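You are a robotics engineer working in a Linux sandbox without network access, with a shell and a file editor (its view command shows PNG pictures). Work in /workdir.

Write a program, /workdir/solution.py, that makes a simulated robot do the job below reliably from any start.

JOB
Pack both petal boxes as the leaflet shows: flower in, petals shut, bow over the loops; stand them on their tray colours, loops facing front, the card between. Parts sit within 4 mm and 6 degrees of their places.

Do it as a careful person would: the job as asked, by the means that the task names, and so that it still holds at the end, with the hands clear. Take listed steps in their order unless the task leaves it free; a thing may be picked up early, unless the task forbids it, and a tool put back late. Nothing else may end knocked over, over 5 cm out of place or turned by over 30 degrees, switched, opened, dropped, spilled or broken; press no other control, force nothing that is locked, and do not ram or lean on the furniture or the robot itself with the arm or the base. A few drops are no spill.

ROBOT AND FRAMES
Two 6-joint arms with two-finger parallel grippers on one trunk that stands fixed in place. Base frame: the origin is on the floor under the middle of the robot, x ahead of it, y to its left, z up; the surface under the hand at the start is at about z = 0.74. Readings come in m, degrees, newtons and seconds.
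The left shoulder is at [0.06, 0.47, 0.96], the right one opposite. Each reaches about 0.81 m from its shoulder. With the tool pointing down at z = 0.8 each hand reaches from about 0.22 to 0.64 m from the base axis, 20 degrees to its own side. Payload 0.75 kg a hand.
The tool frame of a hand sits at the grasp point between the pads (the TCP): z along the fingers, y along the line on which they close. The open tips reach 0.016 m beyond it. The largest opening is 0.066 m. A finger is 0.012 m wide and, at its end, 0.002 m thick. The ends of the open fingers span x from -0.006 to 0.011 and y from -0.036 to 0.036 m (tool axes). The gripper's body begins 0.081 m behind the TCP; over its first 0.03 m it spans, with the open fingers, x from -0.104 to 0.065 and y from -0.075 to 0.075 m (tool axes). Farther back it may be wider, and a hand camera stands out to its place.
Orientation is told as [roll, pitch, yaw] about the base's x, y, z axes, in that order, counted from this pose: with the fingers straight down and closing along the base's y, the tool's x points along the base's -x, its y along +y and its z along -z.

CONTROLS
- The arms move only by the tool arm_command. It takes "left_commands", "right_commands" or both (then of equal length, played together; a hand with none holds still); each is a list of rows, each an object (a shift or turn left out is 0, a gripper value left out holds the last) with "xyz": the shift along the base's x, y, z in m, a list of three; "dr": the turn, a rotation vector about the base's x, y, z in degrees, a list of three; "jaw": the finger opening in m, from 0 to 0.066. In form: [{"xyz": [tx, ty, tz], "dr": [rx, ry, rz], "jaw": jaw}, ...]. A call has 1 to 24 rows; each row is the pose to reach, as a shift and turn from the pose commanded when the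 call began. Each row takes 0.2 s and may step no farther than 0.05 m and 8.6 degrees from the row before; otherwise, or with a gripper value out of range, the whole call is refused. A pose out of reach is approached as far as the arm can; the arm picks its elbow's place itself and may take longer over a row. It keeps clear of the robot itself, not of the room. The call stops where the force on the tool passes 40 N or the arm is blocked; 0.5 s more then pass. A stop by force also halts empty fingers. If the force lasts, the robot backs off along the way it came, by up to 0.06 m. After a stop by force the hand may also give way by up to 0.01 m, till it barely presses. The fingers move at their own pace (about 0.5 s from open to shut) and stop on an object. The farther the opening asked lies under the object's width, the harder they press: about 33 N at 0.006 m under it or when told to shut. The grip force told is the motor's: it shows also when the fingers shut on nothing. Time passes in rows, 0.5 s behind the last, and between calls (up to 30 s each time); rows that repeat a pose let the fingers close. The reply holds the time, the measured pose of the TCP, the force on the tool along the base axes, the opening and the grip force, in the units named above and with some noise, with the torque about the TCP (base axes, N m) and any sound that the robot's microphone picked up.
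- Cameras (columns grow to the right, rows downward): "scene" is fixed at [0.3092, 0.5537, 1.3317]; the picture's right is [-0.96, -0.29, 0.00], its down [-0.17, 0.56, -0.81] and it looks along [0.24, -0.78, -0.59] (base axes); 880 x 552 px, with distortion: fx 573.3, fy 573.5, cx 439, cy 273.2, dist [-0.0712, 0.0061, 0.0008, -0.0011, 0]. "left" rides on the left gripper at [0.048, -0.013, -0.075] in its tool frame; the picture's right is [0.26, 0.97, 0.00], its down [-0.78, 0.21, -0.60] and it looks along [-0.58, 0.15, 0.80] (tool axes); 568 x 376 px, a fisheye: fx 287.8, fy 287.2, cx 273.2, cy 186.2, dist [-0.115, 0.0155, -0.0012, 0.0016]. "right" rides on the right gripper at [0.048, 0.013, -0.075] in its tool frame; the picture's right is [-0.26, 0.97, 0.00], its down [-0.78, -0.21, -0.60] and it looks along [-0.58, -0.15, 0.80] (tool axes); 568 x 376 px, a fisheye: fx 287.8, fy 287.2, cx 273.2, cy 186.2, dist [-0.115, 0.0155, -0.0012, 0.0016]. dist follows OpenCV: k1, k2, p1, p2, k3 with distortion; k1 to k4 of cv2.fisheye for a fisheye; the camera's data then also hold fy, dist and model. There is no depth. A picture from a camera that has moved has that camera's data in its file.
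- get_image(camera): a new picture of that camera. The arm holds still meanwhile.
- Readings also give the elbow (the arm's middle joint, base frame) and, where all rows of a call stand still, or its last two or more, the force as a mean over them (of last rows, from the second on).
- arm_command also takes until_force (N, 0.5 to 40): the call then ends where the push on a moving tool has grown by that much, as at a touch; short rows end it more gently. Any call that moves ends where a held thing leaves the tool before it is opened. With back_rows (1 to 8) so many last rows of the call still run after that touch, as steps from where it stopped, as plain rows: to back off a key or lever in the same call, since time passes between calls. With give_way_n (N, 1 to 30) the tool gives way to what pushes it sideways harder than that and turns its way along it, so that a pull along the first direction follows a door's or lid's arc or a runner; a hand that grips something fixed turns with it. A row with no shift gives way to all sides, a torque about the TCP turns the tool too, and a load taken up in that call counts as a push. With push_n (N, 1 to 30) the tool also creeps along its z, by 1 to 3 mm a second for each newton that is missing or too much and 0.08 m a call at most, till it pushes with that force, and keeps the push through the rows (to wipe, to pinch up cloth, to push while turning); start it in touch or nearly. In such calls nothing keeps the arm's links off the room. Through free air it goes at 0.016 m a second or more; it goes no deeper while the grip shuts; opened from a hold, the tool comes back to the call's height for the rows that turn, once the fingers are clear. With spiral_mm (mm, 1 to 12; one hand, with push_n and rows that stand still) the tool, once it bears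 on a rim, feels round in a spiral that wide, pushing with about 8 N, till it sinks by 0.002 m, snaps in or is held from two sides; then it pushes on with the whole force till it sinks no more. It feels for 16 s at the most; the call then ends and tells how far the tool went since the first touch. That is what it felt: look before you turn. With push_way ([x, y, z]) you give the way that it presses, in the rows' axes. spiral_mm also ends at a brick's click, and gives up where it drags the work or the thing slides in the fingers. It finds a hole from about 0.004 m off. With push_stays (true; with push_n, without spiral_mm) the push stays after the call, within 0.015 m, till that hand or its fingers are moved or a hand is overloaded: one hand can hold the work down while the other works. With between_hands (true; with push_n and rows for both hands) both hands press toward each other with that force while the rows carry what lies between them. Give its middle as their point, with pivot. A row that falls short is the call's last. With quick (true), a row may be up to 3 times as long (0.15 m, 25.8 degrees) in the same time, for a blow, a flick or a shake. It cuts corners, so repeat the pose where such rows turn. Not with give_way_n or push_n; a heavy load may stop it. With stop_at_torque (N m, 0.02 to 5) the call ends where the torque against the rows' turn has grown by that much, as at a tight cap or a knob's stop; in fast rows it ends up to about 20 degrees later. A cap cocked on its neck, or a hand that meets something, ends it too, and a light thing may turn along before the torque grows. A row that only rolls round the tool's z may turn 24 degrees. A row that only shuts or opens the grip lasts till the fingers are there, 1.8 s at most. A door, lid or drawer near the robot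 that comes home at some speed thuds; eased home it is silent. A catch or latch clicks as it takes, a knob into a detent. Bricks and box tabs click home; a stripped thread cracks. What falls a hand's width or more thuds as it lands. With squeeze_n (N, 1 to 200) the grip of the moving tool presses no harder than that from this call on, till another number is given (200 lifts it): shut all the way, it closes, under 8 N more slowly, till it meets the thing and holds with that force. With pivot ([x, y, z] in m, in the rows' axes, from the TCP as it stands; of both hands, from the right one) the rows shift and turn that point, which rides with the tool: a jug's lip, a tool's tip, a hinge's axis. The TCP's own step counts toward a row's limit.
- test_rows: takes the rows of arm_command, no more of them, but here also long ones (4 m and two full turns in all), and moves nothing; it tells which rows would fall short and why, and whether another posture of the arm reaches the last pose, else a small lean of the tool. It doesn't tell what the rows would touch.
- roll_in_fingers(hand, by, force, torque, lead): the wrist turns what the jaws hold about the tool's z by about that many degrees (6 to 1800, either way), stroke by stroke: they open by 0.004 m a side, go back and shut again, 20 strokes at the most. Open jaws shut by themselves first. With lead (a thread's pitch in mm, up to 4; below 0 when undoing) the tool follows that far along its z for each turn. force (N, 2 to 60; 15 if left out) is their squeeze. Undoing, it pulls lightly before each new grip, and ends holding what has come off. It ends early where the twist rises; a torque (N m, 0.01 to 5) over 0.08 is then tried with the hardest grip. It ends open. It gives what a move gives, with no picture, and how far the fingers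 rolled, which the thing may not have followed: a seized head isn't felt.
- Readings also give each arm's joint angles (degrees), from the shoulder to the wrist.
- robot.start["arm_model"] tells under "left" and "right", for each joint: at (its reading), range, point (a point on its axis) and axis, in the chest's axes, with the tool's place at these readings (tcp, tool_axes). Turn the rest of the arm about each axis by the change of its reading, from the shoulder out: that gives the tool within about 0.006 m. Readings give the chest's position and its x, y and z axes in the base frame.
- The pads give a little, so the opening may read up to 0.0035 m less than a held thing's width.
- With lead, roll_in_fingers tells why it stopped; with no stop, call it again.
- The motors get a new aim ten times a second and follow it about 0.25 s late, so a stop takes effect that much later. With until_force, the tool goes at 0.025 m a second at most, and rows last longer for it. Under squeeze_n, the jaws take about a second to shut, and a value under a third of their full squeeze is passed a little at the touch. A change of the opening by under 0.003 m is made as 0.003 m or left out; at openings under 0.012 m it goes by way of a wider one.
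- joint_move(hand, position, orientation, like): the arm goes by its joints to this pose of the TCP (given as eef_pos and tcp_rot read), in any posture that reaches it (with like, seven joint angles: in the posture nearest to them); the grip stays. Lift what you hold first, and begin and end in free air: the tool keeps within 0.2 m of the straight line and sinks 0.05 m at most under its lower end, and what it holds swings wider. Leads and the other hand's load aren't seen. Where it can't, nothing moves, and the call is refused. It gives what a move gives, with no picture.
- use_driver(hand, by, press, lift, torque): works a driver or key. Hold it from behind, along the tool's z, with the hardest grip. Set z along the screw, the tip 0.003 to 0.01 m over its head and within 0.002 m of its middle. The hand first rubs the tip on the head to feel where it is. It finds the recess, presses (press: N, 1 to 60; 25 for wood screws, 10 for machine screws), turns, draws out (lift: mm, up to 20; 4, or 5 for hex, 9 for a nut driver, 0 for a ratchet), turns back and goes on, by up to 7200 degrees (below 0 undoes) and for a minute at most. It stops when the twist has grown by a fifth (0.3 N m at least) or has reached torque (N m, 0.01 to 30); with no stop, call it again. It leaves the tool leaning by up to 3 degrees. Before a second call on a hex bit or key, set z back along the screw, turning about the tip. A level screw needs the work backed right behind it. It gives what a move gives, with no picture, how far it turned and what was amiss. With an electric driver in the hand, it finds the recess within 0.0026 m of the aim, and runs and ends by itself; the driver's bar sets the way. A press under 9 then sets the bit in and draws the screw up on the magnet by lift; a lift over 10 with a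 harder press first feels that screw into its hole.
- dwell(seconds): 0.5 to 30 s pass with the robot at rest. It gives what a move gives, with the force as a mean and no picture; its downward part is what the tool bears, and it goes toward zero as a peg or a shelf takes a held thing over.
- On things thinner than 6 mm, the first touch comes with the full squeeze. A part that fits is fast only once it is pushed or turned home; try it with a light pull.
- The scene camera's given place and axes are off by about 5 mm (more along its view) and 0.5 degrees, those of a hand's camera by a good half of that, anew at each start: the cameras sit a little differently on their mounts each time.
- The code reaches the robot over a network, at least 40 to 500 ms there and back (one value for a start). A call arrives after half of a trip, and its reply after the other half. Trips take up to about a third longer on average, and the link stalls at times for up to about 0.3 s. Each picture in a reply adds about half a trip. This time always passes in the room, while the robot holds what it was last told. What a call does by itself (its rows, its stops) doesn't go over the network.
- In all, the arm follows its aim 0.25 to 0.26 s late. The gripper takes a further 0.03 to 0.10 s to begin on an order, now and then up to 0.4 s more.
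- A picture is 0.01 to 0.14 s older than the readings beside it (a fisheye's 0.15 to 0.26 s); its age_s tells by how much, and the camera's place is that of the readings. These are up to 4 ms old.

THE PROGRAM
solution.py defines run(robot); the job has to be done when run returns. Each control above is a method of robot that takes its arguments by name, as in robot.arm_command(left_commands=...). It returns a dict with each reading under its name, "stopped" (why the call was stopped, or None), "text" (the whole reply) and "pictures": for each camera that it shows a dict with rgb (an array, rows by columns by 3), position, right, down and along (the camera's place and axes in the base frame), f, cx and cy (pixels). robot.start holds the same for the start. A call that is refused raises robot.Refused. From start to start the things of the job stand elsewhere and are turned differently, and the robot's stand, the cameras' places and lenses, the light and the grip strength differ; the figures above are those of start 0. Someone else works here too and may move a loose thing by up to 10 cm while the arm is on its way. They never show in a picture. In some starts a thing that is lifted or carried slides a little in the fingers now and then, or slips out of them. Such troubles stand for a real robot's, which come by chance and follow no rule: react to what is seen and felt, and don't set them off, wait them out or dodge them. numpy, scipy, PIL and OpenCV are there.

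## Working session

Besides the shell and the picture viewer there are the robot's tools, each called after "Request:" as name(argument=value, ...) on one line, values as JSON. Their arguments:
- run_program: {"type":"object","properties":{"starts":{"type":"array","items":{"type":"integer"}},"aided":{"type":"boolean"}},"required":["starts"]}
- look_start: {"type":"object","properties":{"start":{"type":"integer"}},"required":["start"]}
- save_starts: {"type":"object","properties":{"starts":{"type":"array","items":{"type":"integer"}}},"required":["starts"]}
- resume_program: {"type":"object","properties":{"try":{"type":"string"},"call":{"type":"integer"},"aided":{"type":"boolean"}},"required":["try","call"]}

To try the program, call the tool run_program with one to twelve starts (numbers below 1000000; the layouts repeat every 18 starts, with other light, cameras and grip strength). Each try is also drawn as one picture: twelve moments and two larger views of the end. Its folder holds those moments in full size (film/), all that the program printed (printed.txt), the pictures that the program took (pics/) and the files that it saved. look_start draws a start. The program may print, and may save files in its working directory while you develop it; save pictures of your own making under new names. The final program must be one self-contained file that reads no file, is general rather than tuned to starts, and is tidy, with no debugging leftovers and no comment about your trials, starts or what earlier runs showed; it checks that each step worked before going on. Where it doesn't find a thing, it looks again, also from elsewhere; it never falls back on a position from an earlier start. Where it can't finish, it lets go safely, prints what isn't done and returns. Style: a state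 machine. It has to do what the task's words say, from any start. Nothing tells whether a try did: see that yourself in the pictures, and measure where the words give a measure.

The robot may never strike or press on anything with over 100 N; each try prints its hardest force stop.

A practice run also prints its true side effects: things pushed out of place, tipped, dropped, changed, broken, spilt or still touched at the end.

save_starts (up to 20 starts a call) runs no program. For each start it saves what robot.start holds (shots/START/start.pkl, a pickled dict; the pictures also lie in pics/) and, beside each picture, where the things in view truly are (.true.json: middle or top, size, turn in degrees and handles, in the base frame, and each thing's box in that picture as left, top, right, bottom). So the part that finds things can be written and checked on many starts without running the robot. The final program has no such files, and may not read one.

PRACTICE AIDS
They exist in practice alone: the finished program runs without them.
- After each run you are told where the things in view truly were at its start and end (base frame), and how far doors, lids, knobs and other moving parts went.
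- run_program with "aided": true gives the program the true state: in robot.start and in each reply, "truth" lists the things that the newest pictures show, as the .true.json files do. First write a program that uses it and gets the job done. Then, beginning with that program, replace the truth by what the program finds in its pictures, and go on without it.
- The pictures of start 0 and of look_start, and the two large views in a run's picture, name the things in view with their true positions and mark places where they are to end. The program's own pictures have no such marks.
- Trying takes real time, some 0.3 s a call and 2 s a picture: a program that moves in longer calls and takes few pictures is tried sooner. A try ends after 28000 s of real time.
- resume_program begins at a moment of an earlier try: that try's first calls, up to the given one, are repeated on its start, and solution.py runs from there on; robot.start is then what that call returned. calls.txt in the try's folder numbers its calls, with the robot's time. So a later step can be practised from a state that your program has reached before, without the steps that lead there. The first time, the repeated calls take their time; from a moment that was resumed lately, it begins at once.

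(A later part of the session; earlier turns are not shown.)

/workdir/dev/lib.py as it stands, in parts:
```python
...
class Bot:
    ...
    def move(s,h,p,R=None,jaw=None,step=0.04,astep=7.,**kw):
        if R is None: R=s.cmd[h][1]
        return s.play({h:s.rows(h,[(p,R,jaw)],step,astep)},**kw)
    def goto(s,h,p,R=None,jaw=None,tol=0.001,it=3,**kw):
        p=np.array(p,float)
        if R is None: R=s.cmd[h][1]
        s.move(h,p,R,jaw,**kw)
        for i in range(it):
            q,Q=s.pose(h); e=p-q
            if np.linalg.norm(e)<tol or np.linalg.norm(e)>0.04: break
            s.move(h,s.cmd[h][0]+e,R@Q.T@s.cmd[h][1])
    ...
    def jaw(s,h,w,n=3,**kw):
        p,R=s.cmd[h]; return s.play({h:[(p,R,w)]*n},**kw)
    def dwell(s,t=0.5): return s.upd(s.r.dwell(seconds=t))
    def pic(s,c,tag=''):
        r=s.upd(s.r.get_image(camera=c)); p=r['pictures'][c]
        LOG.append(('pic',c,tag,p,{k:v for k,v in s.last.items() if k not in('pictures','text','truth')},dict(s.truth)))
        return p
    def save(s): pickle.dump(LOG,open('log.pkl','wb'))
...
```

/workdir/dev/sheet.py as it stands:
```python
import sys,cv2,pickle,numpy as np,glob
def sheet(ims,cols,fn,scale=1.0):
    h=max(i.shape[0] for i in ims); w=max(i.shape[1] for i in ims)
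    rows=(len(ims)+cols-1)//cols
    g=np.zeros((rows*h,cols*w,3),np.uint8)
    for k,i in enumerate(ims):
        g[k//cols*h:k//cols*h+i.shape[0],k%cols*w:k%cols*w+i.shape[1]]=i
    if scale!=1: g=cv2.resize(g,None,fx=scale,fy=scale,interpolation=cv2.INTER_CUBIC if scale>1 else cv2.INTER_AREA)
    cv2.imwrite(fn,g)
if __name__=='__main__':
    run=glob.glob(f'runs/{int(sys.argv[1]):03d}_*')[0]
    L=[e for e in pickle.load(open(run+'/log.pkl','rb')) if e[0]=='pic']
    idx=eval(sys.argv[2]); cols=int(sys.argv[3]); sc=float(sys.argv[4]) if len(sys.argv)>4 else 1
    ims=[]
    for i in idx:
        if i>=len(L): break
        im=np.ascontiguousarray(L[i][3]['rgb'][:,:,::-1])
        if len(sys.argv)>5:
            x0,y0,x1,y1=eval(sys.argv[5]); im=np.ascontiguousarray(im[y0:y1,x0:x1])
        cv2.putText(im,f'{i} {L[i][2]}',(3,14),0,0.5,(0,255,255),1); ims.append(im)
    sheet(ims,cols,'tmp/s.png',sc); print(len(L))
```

View /workdir/tmp/s1.png

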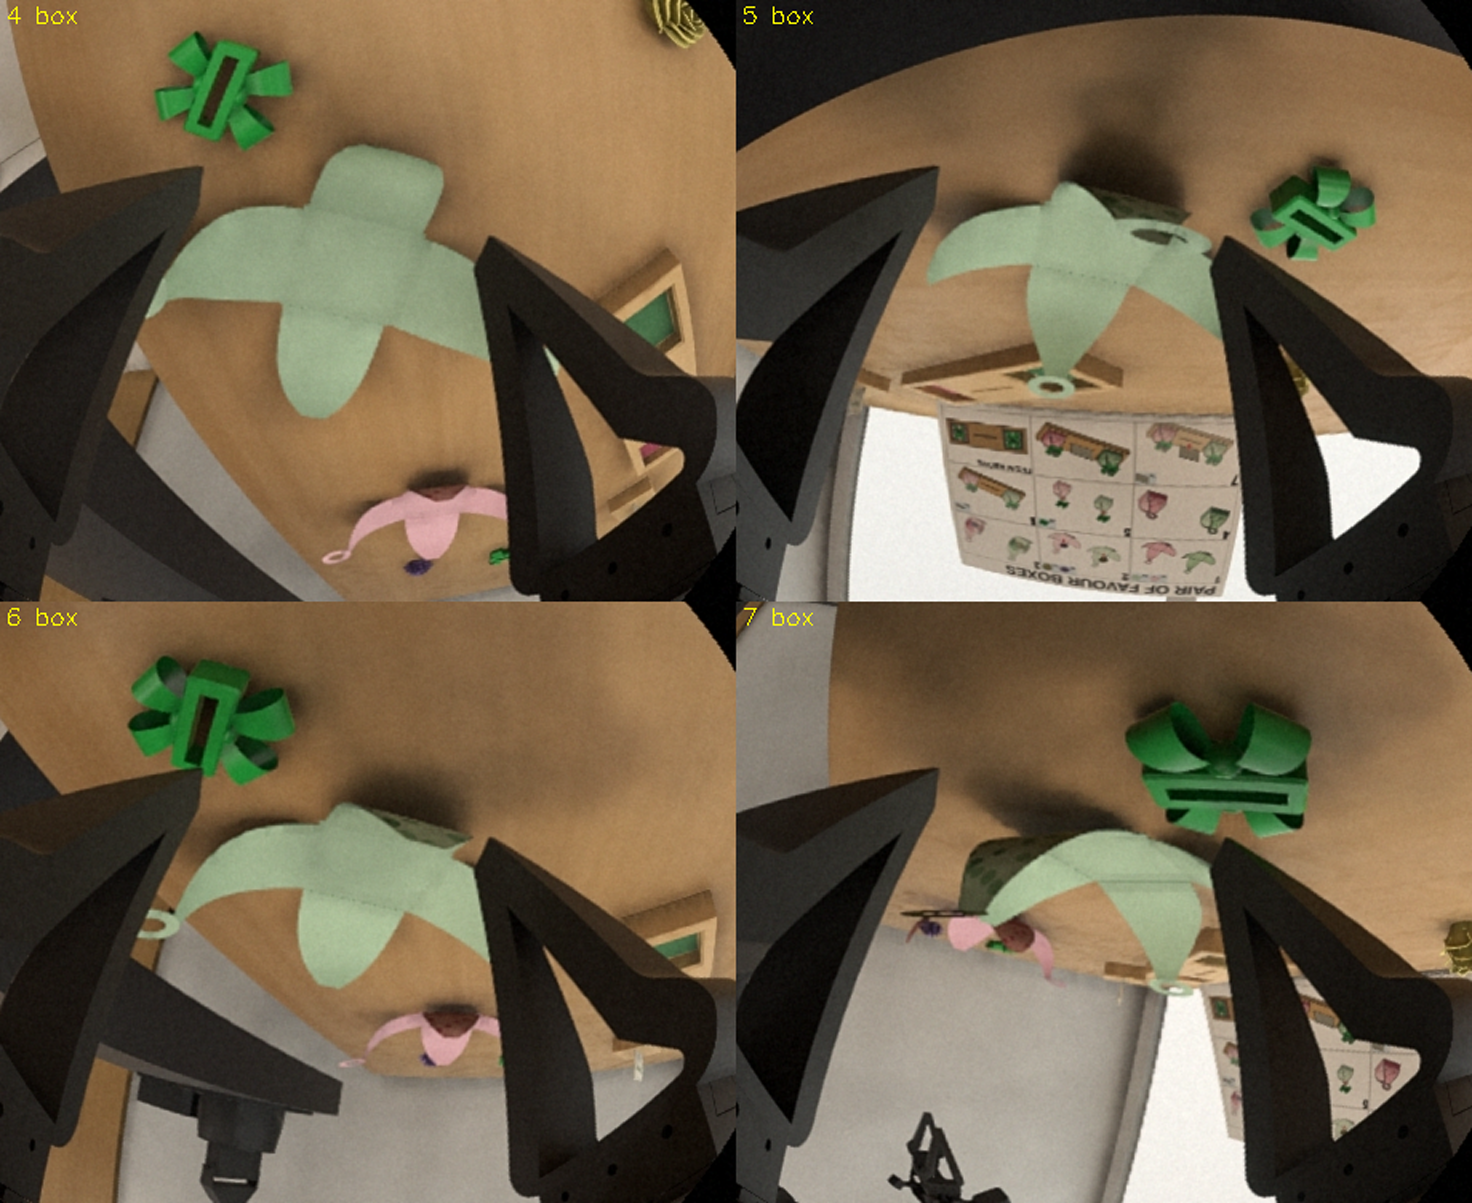

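View /workdir/tmp/s.png

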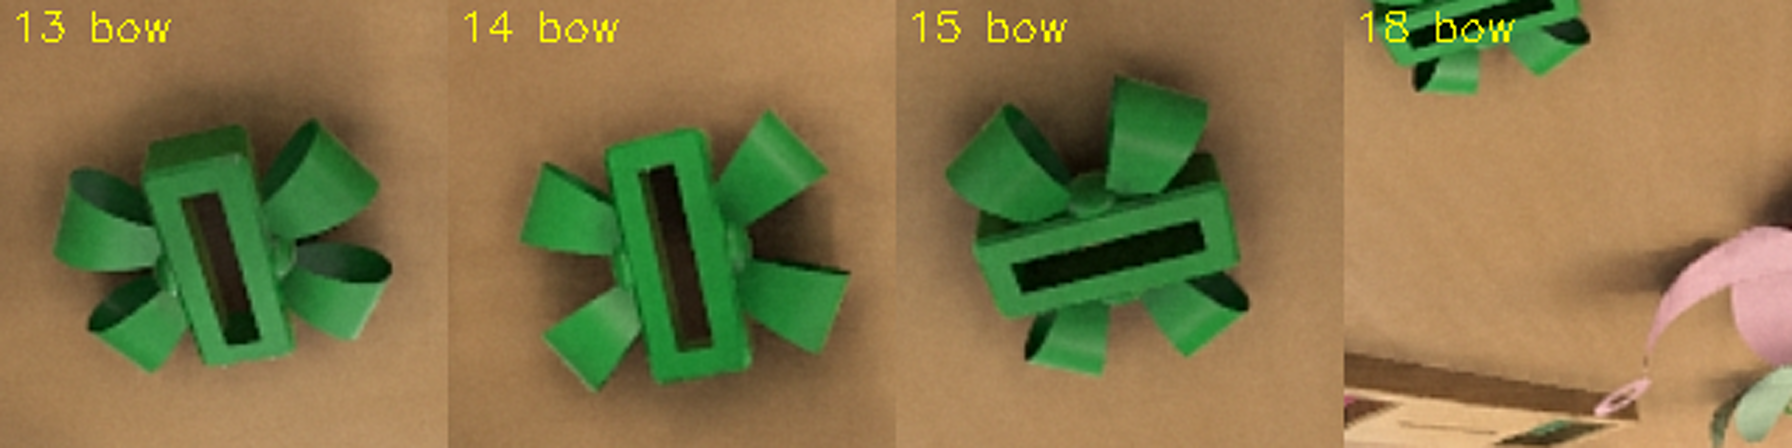

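```bash
cd /workdir; cat > dev/geo.py <<'EOF'
import numpy as np, cv2, pickle, glob
from scipy.spatial.transform import Rotation as Rot
from scipy.spatial import cKDTree
from scipy.optimize import least_squares
from scipy.interpolate import CubicSpline, PchipInterpolator
R0=np.diag([-1.,1,-1])
def rpy2R(rpy): return Rot.from_euler('xyz',rpy,degrees=True).as_matrix()@R0
def R2rpy(R): return Rot.from_matrix(R@R0).as_euler('xyz',degrees=True)
def rv(v): return Rot.from_rotvec(np.radians(v)).as_matrix()
def Rz(a): return rv([0,0,a])
def logR(R): return np.degrees(Rot.from_matrix(R).as_rotvec())
def ortho(M):
    u,s,v=np.linalg.svd(M); return u@v
def campose(p): return np.array(p['position'],float),ortho(np.array([p['right'],p['down'],p['along']]).T)
def projc(p,X):
    d=p['dist']
    if p['model']=='fisheye':
        r=np.hypot(X[...,0],X[...,1])+1e-12; t=np.arctan2(r,X[...,2]); t2=t*t
        s=t*(1+t2*(d[0]+t2*(d[1]+t2*(d[2]+t2*d[3]))))/r
        x,y=X[...,0]*s,X[...,1]*s
    else:
        a,b=X[...,0]/X[...,2],X[...,1]/X[...,2]; r2=a*a+b*b; k=1+r2*(d[0]+r2*(d[1]+r2*d[4]))
        x=a*k+2*d[2]*a*b+d[3]*(r2+2*a*a); y=b*k+d[2]*(r2+2*b*b)+2*d[3]*a*b
    return np.stack([p['f']*x+p['cx'],p['fy']*y+p['cy']],-1)
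def proj(p,X,pose=None):
    c,R=pose if pose is not None else campose(p)
    return projc(p,(np.asarray(X)-c)@R)
def raysc(p,uv):
    uv=np.asarray(uv,float); x=(uv[...,0]-p['cx'])/p['f']; y=(uv[...,1]-p['cy'])/p['fy']; d=p['dist']
    if p['model']=='fisheye':
        td=np.hypot(x,y)+1e-12; t=td.copy()
        for _ in range(12):
            t2=t*t; t=td/(1+t2*(d[0]+t2*(d[1]+t2*(d[2]+t2*d[3]))))
        return np.stack([x/td*np.sin(t),y/td*np.sin(t),np.cos(t)],-1)
    a,b=x.copy(),y.copy()
    for _ in range(8):
        r2=a*a+b*b; k=1+r2*(d[0]+r2*(d[1]+r2*d[4]))
        a,b=(x-2*d[2]*a*b-d[3]*(r2+2*a*a))/k,(y-d[2]*(r2+2*b*b)-2*d[3]*a*b)/k
    v=np.stack([a,b,np.ones_like(a)],-1); return v/np.linalg.norm(v,axis=-1,keepdims=True)
def load(n,start=None):
    run=glob.glob(f'/workdir/runs/{n:03d}_*')[0]
    return pickle.load(open(run+'/log.pkl','rb'))
def pics(n): return [e for e in load(n) if e[0]=='pic']
EOF
cat > dev/fitbox.py <<'EOF'
from geo import *
from sheet import sheet
from skimage import measure
EOF
python3 -c "import skimage" ; python3 -c "import matplotlib"; python3 -c "import numba"; python3 -c "import torch"; python3 -c "import sklearn"; python3 -c "import mujoco"; which gcc g++; pip list 2>/dev/null | head -40
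```

```text
Traceback (most recent call last):
  File "<string>", line 1, in <module>
    import skimage
ModuleNotFoundError: No module named 'skimage'
Traceback (most recent call last):
  File "<string>", line 1, in <module>
    import matplotlib
ModuleNotFoundError: No module named 'matplotlib'
Traceback (most recent call last):
  File "<string>", line 1, in <module>
    import numba
ModuleNotFoundError: No module named 'numba'
Traceback (most recent call last):
  File "<string>", line 1, in <module>
    import torch
ModuleNotFoundError: No module named 'torch'
Traceback (most recent call last):
  File "<string>", line 1, in <module>
    import sklearn
ModuleNotFoundError: No module named 'sklearn'
which: no gcc in (/usr/local/sbin:/usr/local/bin:/usr/sbin:/usr/bin:/sbin:/bin)
which: no g++ in (/usr/local/sbin:/usr/local/bin:/usr/sbin:/usr/bin:/sbin:/bin)
```

```bash
cd /workdir; cat > dev/fitbox.py <<'EOF'
from geo import *
from sheet import sheet
L=pics(3); views=[0,1,2,3,4,5,6,8,9]
def contour(p):
    im=p['rgb'].astype(np.float32); R,G,B=im[...,0],im[...,1],im[...,2]
    g=G-R*1.0
    U=4
    gu=cv2.resize(cv2.GaussianBlur(g,(0,0),0.6),None,fx=U,fy=U,interpolation=cv2.INTER_CUBIC)
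    iu=cv2.resize(im,None,fx=U,fy=U,interpolation=cv2.INTER_CUBIC)
    m=((gu>-8)&(iu[...,1]>100)&(iu[...,2]>0.55*iu[...,1])).astype(np.uint8)
    n,lab,st,_=cv2.connectedComponentsWithStats(m)
    k=lab[186*U,273*U] or (1+np.argmax(st[1:,4])); m=(lab==k).astype(np.uint8)
    cs,_=cv2.findContours(m,cv2.RETR_LIST,cv2.CHAIN_APPROX_NONE)
    P=np.vstack([c[:,0] for c in cs if len(c)>40])[::5]
    dark=cv2.dilate((iu.max(2)<75).astype(np.uint8),np.ones((25,25),np.uint8))
    P=P[dark[P[:,1],P[:,0]]==0]
    return (P+0.5)/U-0.5
C=[contour(L[i][3]) for i in views]
# shut-frame knots (inward u, height z, half width w), mm
zs_side=np.array([0,.15,.3,.45,.6,.75,.88,.96,1.]); zs_loop=np.array([0,.15,.3,.45,.6,.75,.88,1.])
x0=np.r_[56, [0.5,1.5,3,6,10,14,17,18],[27,27,27,26,24,20,14,8,2], 62,[0.5,2,5,9,15,21,27],[27,27,26,24,20,15,9,4], 27,73,12.5,7.5]
def unpack(x):
    return dict(hs=x[0],us=np.r_[0,x[1:9]],ws=x[9:18],hl=x[18],ul=np.r_[0,x[19:26]],wl=x[26:34],ru=x[34],rz=x[35],ro=x[36],ri=x[37])
def outline(x,ang=72):
    d=unpack(x); out=[]; t=np.linspace(0,1,160); a=np.radians(ang)
    for k in range(4):
        if k%2: u=np.interp(t,zs_side,d['us']) if 0 else CubicSpline(zs_side,d['us'])(t); z=t*d['hs']; w=PchipInterpolator(zs_side,d['ws'])(t)
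        else: u=CubicSpline(zs_loop,d['ul'])(t); z=t*d['hl']; w=PchipInterpolator(zs_loop,d['wl'])(t)
        e=np.linspace(-1,1,20)
        U=np.r_[u,u,np.full(20,u[-1])];Z=np.r_[z,z,np.full(20,z[-1])];W=np.r_[w,-w,e*w[-1]]
        if k%2==0:
            th=np.linspace(0,2*np.pi,200)
            for r in (d['ro'],d['ri']): U=np.r_[U,np.full(200,d['ru'])];Z=np.r_[Z,d['rz']+r*np.cos(th)];W=np.r_[W,r*np.sin(th)]
        r=28-U*np.cos(a)+Z*np.sin(a); h=0.7+U*np.sin(a)+Z*np.cos(a)
        out.append(np.c_[r,W,h]@Rz(90*k).T)
    return np.vstack(out)/1000@Rz(-27).T+[0.342,0.002,0.74]
def pose(i,v):
    c,R=campose(L[i][3]); return c+v[:3]/1000,rv(v[3:])@R
def res(z,fixed=None):
    x=z[:38] if fixed is None else fixed; vs=z[-6*len(views):].reshape(-1,6); X=outline(x); out=[]
    for i,v,P in zip(views,vs,C):
        uv=proj(L[i][3],X,pose(i,v)); T=np.gradient(uv,axis=0); T/=np.linalg.norm(T,axis=1,keepdims=True)+1e-9
        d,j=cKDTree(uv).query(P); e=P-uv[j]; n=e[:,0]*T[j,1]-e[:,1]*T[j,0]
        out.append(np.where(d<1.0,n,np.sign(n)*d))
    d=unpack(x)
    out.append(np.diff(np.diff(d['us'])/np.diff(zs_side),2)*0.3); out.append(np.diff(np.diff(d['ul'])/np.diff(zs_loop),2)*0.3)
    out.append(vs.ravel()*0.02)
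    return np.concatenate(out)
v=np.zeros(6*len(views))
for fs in (8,3):
    v=least_squares(res,v,args=(x0,),loss='soft_l1',f_scale=fs,max_nfev=15,diff_step=None,x_scale=1.0).x
z=np.r_[x0,v]
for fs in (2,0.5): z=least_squares(res,z,loss='cauchy',f_scale=fs,max_nfev=30).x
print(np.median(abs(res(z))))
np.set_printoptions(precision=2,suppress=True,linewidth=200)
print(unpack(z[:38])); ims=[]
for i,vv,P in zip(views,z[38:].reshape(-1,6),C):
    p=L[i][3]; c,R=campose(p); c2,R2=pose(i,vv); tcp=np.array(L[i][4]['left_eef_pos'])
    print(i,'cam d',vv[:3],'rot',vv[3:],'tcp d',(c2+R2@R.T@(tcp-c)-tcp)*1000,L[i][4]['left_joint angles'])
    im=cv2.resize(p['rgb'][:,:,::-1],None,fx=2,fy=2,interpolation=cv2.INTER_CUBIC)
    for u in proj(p,outline(z[:38]),(c2,R2))[::3]: cv2.circle(im,(int(u[0]*2+1),int(u[1]*2+1)),0,(0,0,255),-1)
    ims.append(im[30:690,230:880])
sheet(ims[:6],3,'/workdir/tmp/s.png'); np.save('/workdir/tmp/boxz.npy',z)
EOF
cd dev; time python3 fitbox.py
```

```text
1.5250606598059335
{'hs': np.float64(51.133589874958496), 'us': array([ 0.  ,  2.3 ,  2.98,  1.68,  0.87,  3.57, 10.37, 17.09, 22.49]), 'ws': array([27.  , 26.18, 24.98, 23.94, 22.92, 20.22, 16.21,  8.31, -0.04]), 'hl': np.float64(65.28181210279578), 'ul': array([ 0.  ,  2.16,  1.39, -0.11,  0.48, 15.28, 24.25, 30.92]), 'wl': array([26.68, 26.76, 26.71, 26.82, 25.78, 15.57, 11.06,  4.89]), 'ru': np.float64(28.153813116133335), 'rz': np.float64(71.77160897056429), 'ro': np.float64(13.773046507634294), 'ri': np.float64(7.6563175034597934)}
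0 cam d [-5.44 -4.98 -1.45] rot [ 1.67 -2.98 -0.24] tcp d [-1.66 -3.06  0.88] [64.5, 35.6, 0.0, 78.2, 0.4, 65.8, 37.4]
1 cam d [-6.21 -5.23 -3.12] rot [ 2.23 -3.03  0.41] tcp d [-1.65 -1.68 -1.79] [57.5, 65.8, 0.0, 24.0, 13.3, 111.2, 33.8]
2 cam d [-2.18 -4.94 -2.07] rot [ 1.58 -1.99  0.34] tcp d [ 0.13 -2.71  0.3 ] [67.1, 45.7, 0.0, 60.4, -2.0, 73.3, 85.7]
3 cam d [-2.46 -1.32  1.32] rot [ 0.36 -1.79 -0.02] tcp d [-0.19 -0.87  1.89] [58.8, 30.2, 0.0, 88.3, 1.7, 60.3, -14.1]
4 cam d [-4.27 -4.38  1.24] rot [ 1.05 -1.93  0.05] tcp d [-1.72 -3.03 -0.07] [52.4, 35.1, 0.0, 78.9, 2.6, 66.4, -65.4]
5 cam d [-6.03 -6.38 -2.07] rot [ 0.87 -2.69 -0.57] tcp d [-4.24 -6.46  1.07] [75.3, 27.0, 0.0, 107.2, -38.1, 32.3, 78.5]
6 cam d [  53.11 -214.55  -14.64] rot [ 85.45  -1.15 -35.97] tcp d [ 47.07 -86.47 -33.1 ] [39.7, 35.2, 0.0, 92.8, 34.4, 52.8, -99.0]
8 cam d [-6.47 -5.2  -0.02] rot [ 1.41 -2.83  0.75] tcp d [-2.02 -2.83  0.6 ] [62.0, 62.4, 0.0, 18.0, -2.9, 122.9, -10.4]
9 cam d [-7.97 -2.41 -2.44] rot [ 0.79 -3.75  0.38] tcp d [-2.27 -1.06 -1.  ] [61.8, 62.5, 0.0, 29.0, -1.6, 112.6, 0.1]
real	0m21.881s
user	0m26.269s
sys	0m0.252s
```

View /workdir/tmp/s.png

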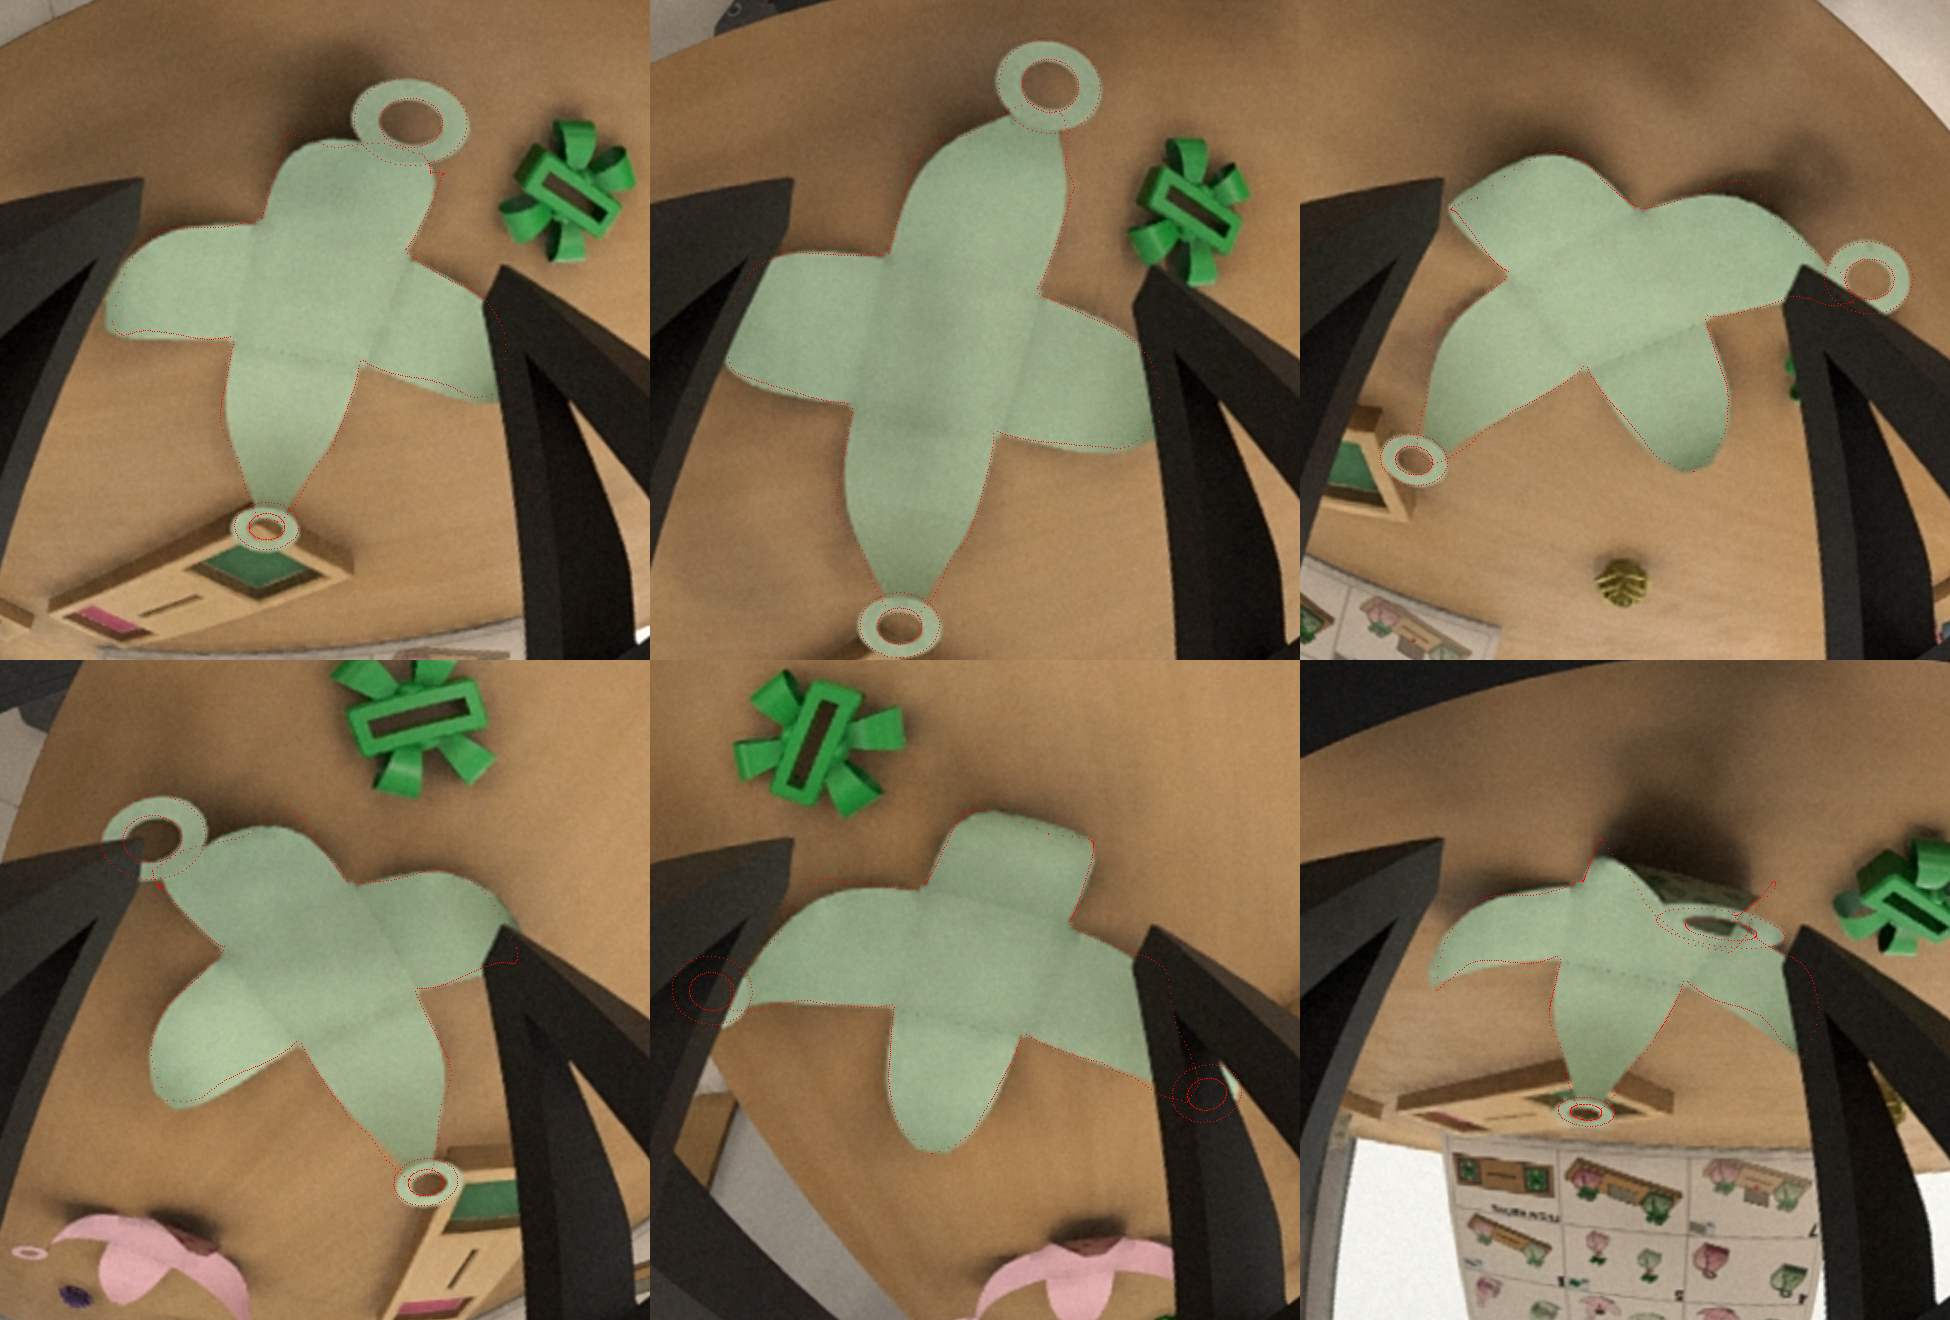

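```bash
cd /workdir/dev; python3 - <<'EOF'
s=open('fitbox.py').read()
s=s.replace("k=lab[186*U,273*U] or (1+np.argmax(st[1:,4])); m=(lab==k)","k=lab[150*U,273*U]; m=(lab==k)")
s=s.replace("m=((gu>-8)&(iu[...,1]>100)&(iu[...,2]>0.55*iu[...,1]))","m=((gu>-8)&(iu[...,1]>100)&(iu[...,2]>0.6*iu[...,1])&(iu[...,2]<0.95*iu[...,1]))")
a=s.index('def res(z'); b=s.index('print(np.median')
s=s[:a]+'''
def corr(z):
    X=outline(z[:38]); out=[]
    for i,v,P in zip(views,z[38:].reshape(-1,6),C):
        uv=proj(L[i][3],X,pose(i,v)); T=np.gradient(uv,axis=0); T/=np.linalg.norm(T,axis=1,keepdims=True)+1e-9
        d,j=cKDTree(uv).query(P); out.append((j,T[j]))
    return out
def res(z,cs=None):
    if cs is None: cs=corr(z)
    x=z[:38]; vs=z[38:].reshape(-1,6); X=outline(x); out=[]
    for i,v,P,(j,T) in zip(views,vs,C,cs):
        e=P-proj(L[i][3],X[j],pose(i,v)); out.append(e[:,0]*T[:,1]-e[:,1]*T[:,0])
    return np.concatenate(out)
def reg(z):
    d=unpack(z[:38])
    return np.r_[np.diff(np.diff(d['us'])/np.diff(zs_side),2)*0.2,np.diff(np.diff(d['ul'])/np.diff(zs_loop),2)*0.2,z[38:]*0.05,(z[:38]-x0)*0.05]
x0[0]=51;x0[1:9]=[0,0.5,2,4,7,12,15,17];x0[9:18]=[27,27,27,26,24,20,15,9,4];x0[18]=61;x0[19:26]=[0,1,3,7,13,20,27]
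z=np.r_[x0,np.tile([-5,-4,0,1.3,-2.5,0],len(views))]
for it,sc in enumerate([4,4,3,3,2,2,2,1.5,1.5,1,1,1,1,.7,.7,.7,.5,.5,.5,.5,.5,.5,.5,.5]):
    cs=corr(z); r=res(z,cs); w=1/np.sqrt(1+(r/sc)**2)**2
    f=lambda z:np.r_[res(z,cs)*w,reg(z)]; f0=f(z)
    J=np.array([(f(z+1e-3*e)-f0)/1e-3 for e in np.eye(len(z))]).T
    z=z-np.linalg.solve(J.T@J+np.diag(np.r_[np.full(38,1e5 if it<3 else 3),np.full(len(z)-38,1)]),J.T@f0)
'''+s[b:]
s=s.replace("sheet(ims[:6],3,'/workdir/tmp/s.png')","sheet([ims[k] for k in (1,2,5,6)],2,'/workdir/tmp/s.png',0.9)")
open('fitbox.py','w').write(s)
EOF
time python3 fitbox.py
```

```text
0.3454260860413612
{'hs': np.float64(51.75612590417916), 'us': array([ 0.  ,  0.  ,  0.32,  1.05,  2.56,  5.52,  9.88, 13.98, 16.74]), 'ws': array([26.64, 26.1 , 25.69, 24.81, 23.26, 20.11, 15.39,  9.7 ,  5.54]), 'hl': np.float64(62.874907190556364), 'ul': array([ 0.  , -0.79, -0.55,  0.77,  3.98, 10.03, 18.35, 28.92]), 'wl': array([26.52, 26.54, 26.12, 24.67, 21.47, 15.99,  9.62,  3.99]), 'ru': np.float64(26.51182092738482), 'rz': np.float64(70.1122684485222), 'ro': np.float64(13.919608783777143), 'ri': np.float64(7.298361096016872)}
0 cam d [-3.15 -3.79 -5.59] rot [ 1.12 -2.59 -0.16] tcp d [ 0.15 -2.49 -3.52] [64.5, 35.6, 0.0, 78.2, 0.4, 65.8, 37.4]
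1 cam d [-5.17 -4.3  -6.62] rot [ 1.95 -2.76  0.32] tcp d [-1.   -1.21 -5.44] [57.5, 65.8, 0.0, 24.0, 13.3, 111.2, 33.8]
2 cam d [-2.02 -3.54 -4.75] rot [ 1.36 -1.99  0.08] tcp d [ 0.43 -1.78 -2.49] [67.1, 45.7, 0.0, 60.4, -2.0, 73.3, 85.7]
3 cam d [-4.26 -4.24 -3.72] rot [ 0.88 -2.65 -0.14] tcp d [-0.99 -3.19 -3.12] [58.8, 30.2, 0.0, 88.3, 1.7, 60.3, -14.1]
4 cam d [-4.46 -3.25 -2.07] rot [ 0.63 -2.18 -0.06] tcp d [-1.69 -2.42 -3.07] [52.4, 35.1, 0.0, 78.9, 2.6, 66.4, -65.4]
5 cam d [-3.47 -5.8  -2.76] rot [ 0.46 -1.87 -0.53] tcp d [-2.27 -6.13 -0.53] [75.3, 27.0, 0.0, 107.2, -38.1, 32.3, 78.5]
6 cam d [-4.53 -2.08 -1.99] rot [ 1.12 -1.23 -0.39] tcp d [-4.04 -1.01 -3.96] [39.7, 35.2, 0.0, 92.8, 34.4, 52.8, -99.0]
8 cam d [-8.1  -3.67 -4.84] rot [ 0.99 -3.32  0.72] tcp d [-2.9  -1.93 -4.  ] [62.0, 62.4, 0.0, 18.0, -2.9, 122.9, -10.4]
9 cam d [-5.89 -4.22 -5.13] rot [ 1.28 -3.21  0.33] tcp d [-1.   -2.15 -3.95] [61.8, 62.5, 0.0, 29.0, -1.6, 112.6, 0.1]
real	0m6.145s
user	0m8.687s
sys	0m0.184s
```

View /workdir/tmp/s.png

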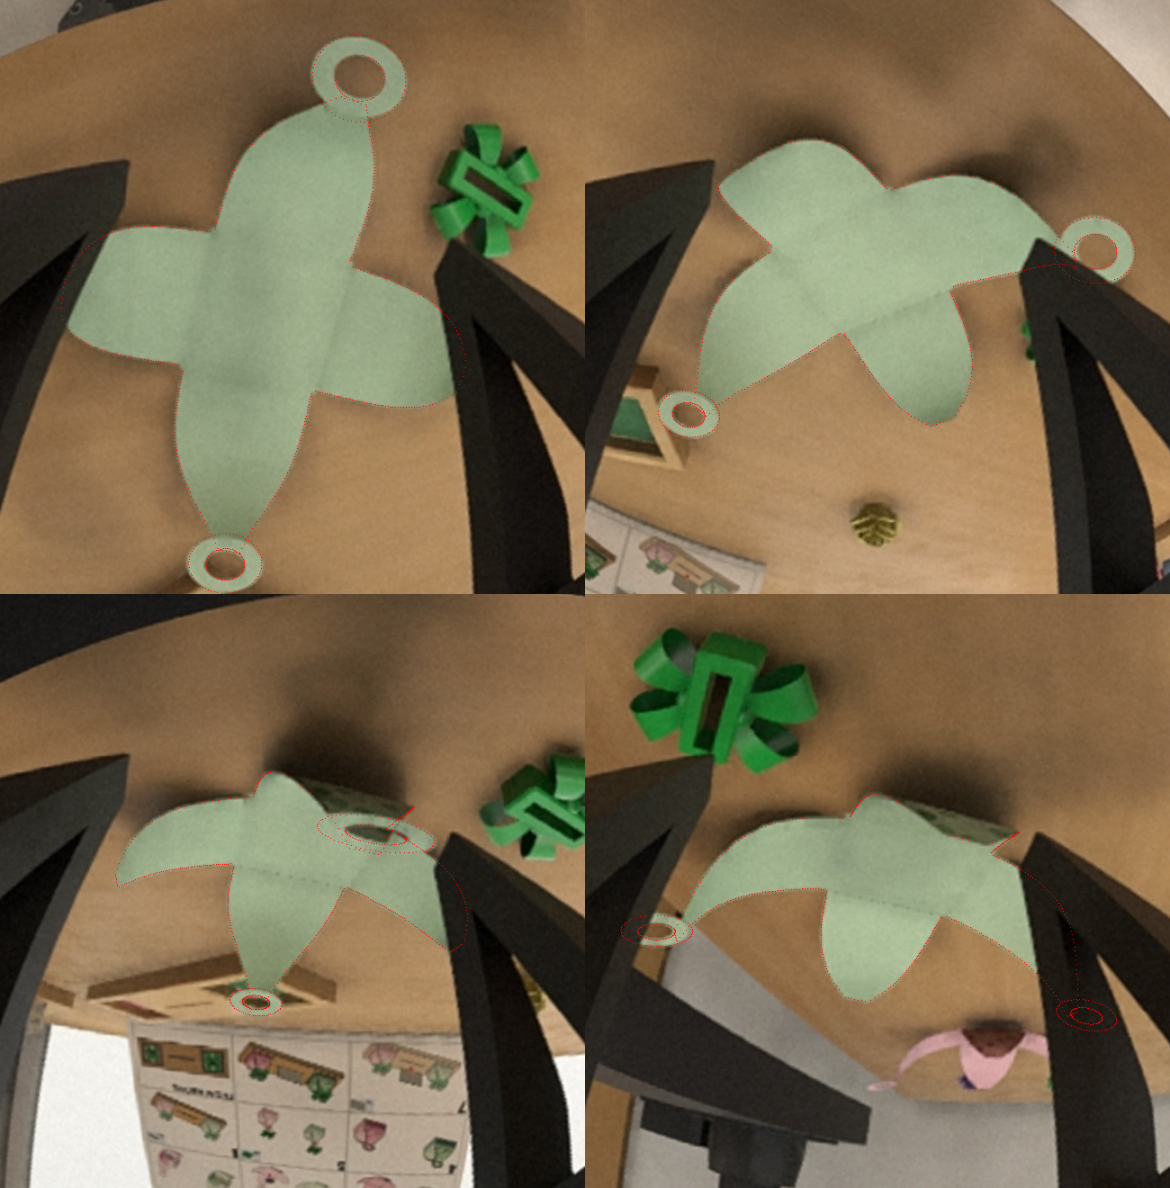

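```bash
cd /workdir; python3 - <<'EOF'
import pickle
for i in range(18):
    d=pickle.load(open(f'shots/{i}/start.pkl','rb')); m=d['arm_model']
    print(i,d['chest position'],d['chest axes'][0],m['left']['point'][1],m['right']['point'][1],m['left']['range'][1],d['pictures']['right']['f'],d['pictures']['right']['cx'],d['pictures']['right']['dist'][:2])
EOF
cat >> dev/lib.py <<'EOF'
SIDE={'left':-1,'right':1}
def Ry(a): return rv([0,a,0])
def ik(h,p,R,flip=False):
    s=SIDE[h]; W=np.asarray(p)-0.2*R[:,2]-np.array([0.06,-0.47*s,0.96])
    a=np.degrees(np.arctan2(W[1],W[0])); r=np.hypot(W[0],W[1]); d=np.hypot(r,W[2]); l1,l2=0.3059,0.3
    if d>=l1+l2: return None
    e=np.degrees(np.arccos((d*d-l1*l1-l2*l2)/(2*l1*l2)))
    u=np.degrees(np.arctan2(r,W[2]))-np.degrees(np.arccos((d*d+l1*l1-l2*l2)/(2*l1*d)))
    q2=u-11.31; q4=e+11.31
    M=(Rz(a)@Ry(q2+q4)).T@R
    q5=np.degrees(np.arctan2(M[1,2],M[0,2])); q6=np.degrees(np.arccos(np.clip(M[2,2],-1,1))); q7=np.degrees(np.arctan2(M[2,1],-M[2,0]))
    return np.array([s*a,q2,q4,s*q5,q6,s*q7])
def ok(h,p,R):
    q=ik(h,p,R)
    return q is not None and q[1]<68 and q[2]>20 and q[2]<170 and abs(q[3])<170 and 8<q[4]<123 and abs(q[5])<172
def st(b,col,tag=''):
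    T=b.truth; x=T[col+' favour box']
    print(tag,'box',x['centre'],x['yaw'],x['tilt'],'petals',[T[f'{col} box {n} petal']['now'] for n in ('left','right','front loop','back loop')],'fl',T['yellow wax rose' if col=='green' else 'purple wax peony']['centre'],'t',b.last['time_s'])
EOF
cat > dev/e2.py <<'EOF'
def run(robot):
    b=Bot(robot); T=b.truth; h='left'
    off=np.array([0.0015,0.002,0.0035])
    ro=np.array(T['yellow wax rose']['centre']); g=np.array(T['green favour box']['centre']); yaw=T['green favour box']['yaw']
    R=rpy2R([0,0,-27])
    b.move(h,ro+[0,0,0.1],R); b.goto(h,ro+off+[0,0,0.05]); b.goto(h,ro+off+[0,0,0.008]); b.pic(h,'rose')
    b.jaw(h,0.0,squeeze_n=6); print(b.last[h+'_gripper_width'],b.last[h+'_finger_force']); b.pic(h,'grip')
    b.move(h,ro+[0,0,0.1]); b.move(h,g+[0,0,0.11]); b.goto(h,g+off+[0,0,0.05]); b.goto(h,g+off+[0,0,0.0245]); b.pic(h,'in')
    b.jaw(h,0.048); b.move(h,g+[0,0,0.12]); b.pic(h,'out'); st(b,'green')
    # push the left petal with shut fingers
    u=Rz(yaw)@[0,1,0]
    b.jaw(h,0.0)
    b.goto(h,g+off+u*0.085+[0,0,0.07]); b.goto(h,g+off+u*0.085+[0,0,0.038])
    for r in [0.075,0.065,0.055,0.045,0.038,0.032,0.028,0.024]:
        b.move(h,b.cmd[h][0]+u*(r-(b.pose(h)[0]-g-off)@u),step=0.005); st(b,'green','r %.3f %.4f'%(r,(b.pose(h)[0]-g-off)@u))
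    b.pic(h,'pushed'); b.pic('scene')
    b.move(h,b.cmd[h][0]+u*0.05,step=0.01); st(b,'green','back')
    b.dwell(5); st(b,'green','wait')
    b.move(h,b.cmd[h][0]+[0,0,0.1]); b.pic('scene')
    b.save()
EOF
cat dev/lib.py dev/e2.py > solution.py
```

```text
0 [-0.0, 0.0001, 0.96] [1.0, 0.0, 0.0] [0.06, 0.47, 0.0] [0.06, -0.47, 0.0] [-104.0, 70.0] 287.8 273.2 [-0.115   0.0155]
1 [-0.0, 0.0, 0.9599] [1.0, -0.0002, 0.0] [0.06, 0.47, 0.0] [0.06, -0.47, 0.0] [-104.0, 70.0] 287.8 273.2 [-0.115   0.0155]
2 [0.0002, 0.0, 0.9599] [1.0, 0.0, 0.0] [0.06, 0.47, 0.0] [0.06, -0.47, 0.0] [-104.0, 70.0] 287.8 273.2 [-0.115   0.0155]
3 [0.0, 0.0001, 0.96] [1.0, -0.0002, 0.0] [0.06, 0.47, 0.0] [0.06, -0.47, 0.0] [-104.0, 70.0] 287.8 273.2 [-0.115   0.0155]
4 [-0.0, 0.0001, 0.9601] [1.0, -0.0002, 0.0] [0.06, 0.47, 0.0] [0.06, -0.47, 0.0] [-104.0, 70.0] 287.8 273.2 [-0.115   0.0155]
5 [-0.0, -0.0001, 0.9598] [1.0, 0.0, 0.0] [0.06, 0.47, 0.0] [0.06, -0.47, 0.0] [-104.0, 70.0] 287.8 273.2 [-0.115   0.0155]
6 [0.0002, 0.0001, 0.96] [1.0, 0.0, 0.0] [0.06, 0.47, 0.0] [0.06, -0.47, 0.0] [-104.0, 70.0] 287.8 273.2 [-0.115   0.0155]
7 [0.0001, 0.0002, 0.96] [1.0, -0.0002, 0.0] [0.06, 0.47, 0.0] [0.06, -0.47, 0.0] [-104.0, 70.0] 287.8 273.2 [-0.115   0.0155]
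8 [0.0, 0.0, 0.9598] [1.0, -0.0002, 0.0] [0.06, 0.47, 0.0] [0.06, -0.47, 0.0] [-104.0, 70.0] 287.8 273.2 [-0.115   0.0155]
9 [-0.0002, -0.0001, 0.9599] [1.0, -0.0002, 0.0] [0.06, 0.47, 0.0] [0.06, -0.47, 0.0] [-104.0, 70.0] 287.8 273.2 [-0.115   0.0155]
10 [-0.0001, 0.0002, 0.9601] [1.0, -0.0002, 0.0] [0.06, 0.47, 0.0] [0.06, -0.47, 0.0] [-104.0, 70.0] 287.8 273.2 [-0.115   0.0155]
11 [-0.0001, 0.0, 0.9599] [1.0, -0.0002, 0.0] [0.06, 0.47, 0.0] [0.06, -0.47, 0.0] [-104.0, 70.0] 287.8 273.2 [-0.115   0.0155]
12 [0.0001, -0.0001, 0.9602] [1.0, 0.0, 0.0] [0.06, 0.47, 0.0] [0.06, -0.47, 0.0] [-104.0, 70.0] 287.8 273.2 [-0.115   0.0155]
13 [0.0001, -0.0, 0.9601] [1.0, -0.0002, 0.0] [0.06, 0.47, 0.0] [0.06, -0.47, 0.0] [-104.0, 70.0] 287.8 273.2 [-0.115   0.0155]
14 [-0.0, -0.0001, 0.9599] [1.0, -0.0002, 0.0] [0.06, 0.47, 0.0] [0.06, -0.47, 0.0] [-104.0, 70.0] 287.8 273.2 [-0.115   0.0155]
15 [0.0001, -0.0001, 0.9599] [1.0, 0.0, 0.0] [0.06, 0.47, 0.0] [0.06, -0.47, 0.0] [-104.0, 70.0] 287.8 273.2 [-0.115   0.0155]
16 [0.0, 0.0001, 0.9599] [1.0, -0.0002, 0.0] [0.06, 0.47, 0.0] [0.06, -0.47, 0.0] [-104.0, 70.0] 287.8 273.2 [-0.115   0.0155]
17 [-0.0001, -0.0001, 0.9599] [1.0, 0.0, 0.0] [0.06, 0.47, 0.0] [0.06, -0.47, 0.0] [-104.0, 70.0] 287.8 273.2 [-0.115   0.0155]
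```

Request:
run_program(starts=[0], aided=true)

```text
start 0: the program ran to its end; ended at 61 s after 49 calls; force stops 0; side effects: none; picture: runs/004_start0/film.png
truly, at the start (base frame, m): wooden favour tray middle [0.557, -0.152, 0.749], turned -61.0 degrees; green favour box middle [0.342, 0.002, 0.74], turned -27.0 degrees; yellow wax rose middle [0.522, 0.126, 0.755], turned 118.0 degrees; ribbon bow middle [0.312, 0.101, 0.746], turned 142.0 degrees; pink favour box middle [0.367, -0.254, 0.74], turned -5.0 degrees; purple wax peony middle [0.341, -0.43, 0.75], turned 173.0 degrees; ribbon bow middle [0.454, -0.451, 0.746], turned 91.0 degrees; greeting card middle [0.631, -0.399, 0.773], turned -58.0 degrees; green box left petal middle [0.365, 0.047, 0.752], turned to 72.0 degrees (shut 0.0, open 70.0); green box front loop petal middle [0.292, 0.028, 0.757], turned to 72.0 degrees (shut 0.0, open 70.0); green box back loop petal middle [0.393, -0.024, 0.757], turned to 72.0 degrees (shut 0.0, open 70.0); green box right petal middle [0.319, -0.043, 0.752], turned to 72.0 degrees (shut 0.0, open 70.0); pink box right petal middle [0.363, -0.304, 0.752], turned to 72.0 degrees (shut 0.0, open 70.0); pink box back loop petal middle [0.424, -0.259, 0.757], turned to 72.0 degrees (shut 0.0, open 70.0); pink box front loop petal middle [0.311, -0.249, 0.757], turned to 72.0 degrees (shut 0.0, open 70.0); pink box left petal middle [0.372, -0.204, 0.752], turned to 72.0 degrees (shut 0.0, open 70.0)
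truly, at the end (base frame, m): wooden favour tray middle [0.557, -0.152, 0.749], turned -61.0 degrees; green favour box middle [0.323, -0.048, 0.74], turned -25.0 degrees; yellow wax rose middle [0.322, -0.045, 0.756], turned 120.0 degrees; ribbon bow middle [0.312, 0.101, 0.746], turned 142.0 degrees; pink favour box middle [0.367, -0.254, 0.74], turned -5.0 degrees; purple wax peony middle [0.341, -0.43, 0.75], turned 173.0 degrees; ribbon bow middle [0.454, -0.451, 0.746], turned 91.0 degrees; greeting card middle [0.631, -0.399, 0.773], turned -58.0 degrees; green box left petal middle [0.345, -0.002, 0.751], turned to 74.6 degrees (shut 0.0, open 70.0); green box front loop petal middle [0.272, -0.024, 0.758], turned to 70.7 degrees (shut 0.0, open 70.0); green box back loop petal middle [0.374, -0.072, 0.758], turned to 70.1 degrees (shut 0.0, open 70.0); green box right petal middle [0.302, -0.094, 0.752], turned to 72.5 degrees (shut 0.0, open 70.0); pink box right petal middle [0.363, -0.304, 0.752], turned to 72.0 degrees (shut 0.0, open 70.0); pink box back loop petal middle [0.424, -0.259, 0.757], turned to 72.0 degrees (shut 0.0, open 70.0); pink box front loop petal middle [0.311, -0.249, 0.757], turned to 72.0 degrees (shut 0.0, open 70.0); pink box left petal middle [0.372, -0.204, 0.752], turned to 72.0 degrees (shut 0.0, open 70.0)
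truly, parts that move: green box left petal turns from 0 (shut) to 70 (open) degrees: 72 at the start, 72 to 75.6 on the way, 74.6 at the end; green box front loop petal turns from 0 (shut) to 70 (open) degrees: 72 at the start, 70.7 to 72 on the way, 70.7 at the end; green box back loop petal turns from 0 (shut) to 70 (open) degrees: 72 at the start, 70.1 to 72 on the way, 70.1 at the end; green box right petal turns from 0 (shut) to 70 (open) degrees: 72 at the start, 72 to 72.5 on the way, 72.5 at the end; pink box right petal turns from 0 (shut) to 70 (open) degrees: 72 at the start, 72 to 72 on the way, 72 at the end; pink box back loop petal turns from 0 (shut) to 70 (open) degrees: 72 at the start, 72 to 72 on the way, 72 at the end; pink box front loop petal turns from 0 (shut) to 70 (open) degrees: 72 at the start, 72 to 72 on the way, 72 at the end; pink box left petal turns from 0 (shut) to 70 (open) degrees: 72 at the start, 72 to 72 on the way, 72 at the end
0.0363 7.9
 box [0.345, -0.001, 0.74] -27.0 0 petals [72.4, 72.4, 71.2, 71.2] fl [0.343, 0.002, 0.756] t 28.9
r 0.075 0.0753 box [0.345, -0.001, 0.74] -27.0 0 petals [72.4, 72.4, 71.2, 71.2] fl [0.343, 0.002, 0.756] t 43.0
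r 0.065 0.0664 box [0.341, -0.009, 0.74] -26.0 0 petals [73.1, 72.4, 71.1, 71.1] fl [0.34, -0.005, 0.756] t 44.4
r 0.055 0.0541 box [0.336, -0.021, 0.74] -26.0 0 petals [75.0, 72.4, 71.1, 71.0] fl [0.334, -0.018, 0.756] t 45.7
r 0.045 0.0451 box [0.332, -0.029, 0.74] -26.0 0 petals [75.6, 72.5, 71.0, 70.6] fl [0.331, -0.026, 0.756] t 46.9
r 0.038 0.0383 box [0.329, -0.035, 0.74] -26.0 0 petals [75.6, 72.5, 71.0, 70.5] fl [0.328, -0.032, 0.756] t 48.1
r 0.032 0.0323 box [0.327, -0.04, 0.74] -25.0 0 petals [74.5, 72.5, 70.9, 70.2] fl [0.326, -0.037, 0.756] t 49.2
r 0.028 0.0280 box [0.326, -0.044, 0.74] -25.0 0 petals [73.9, 72.5, 70.8, 70.2] fl [0.324, -0.04, 0.756] t 50.2
r 0.024 0.0236 box [0.323, -0.048, 0.74] -25.0 0 petals [74.6, 72.5, 70.7, 70.1] fl [0.322, -0.045, 0.756] t 51.2
back box [0.323, -0.048, 0.74] -25.0 0 petals [74.6, 72.5, 70.7, 70.1] fl [0.322, -0.045, 0.756] t 53.8
wait box [0.323, -0.048, 0.74] -25.0 0 petals [74.6, 72.5, 70.7, 70.1] fl [0.322, -0.045, 0.756] t 59.5
```

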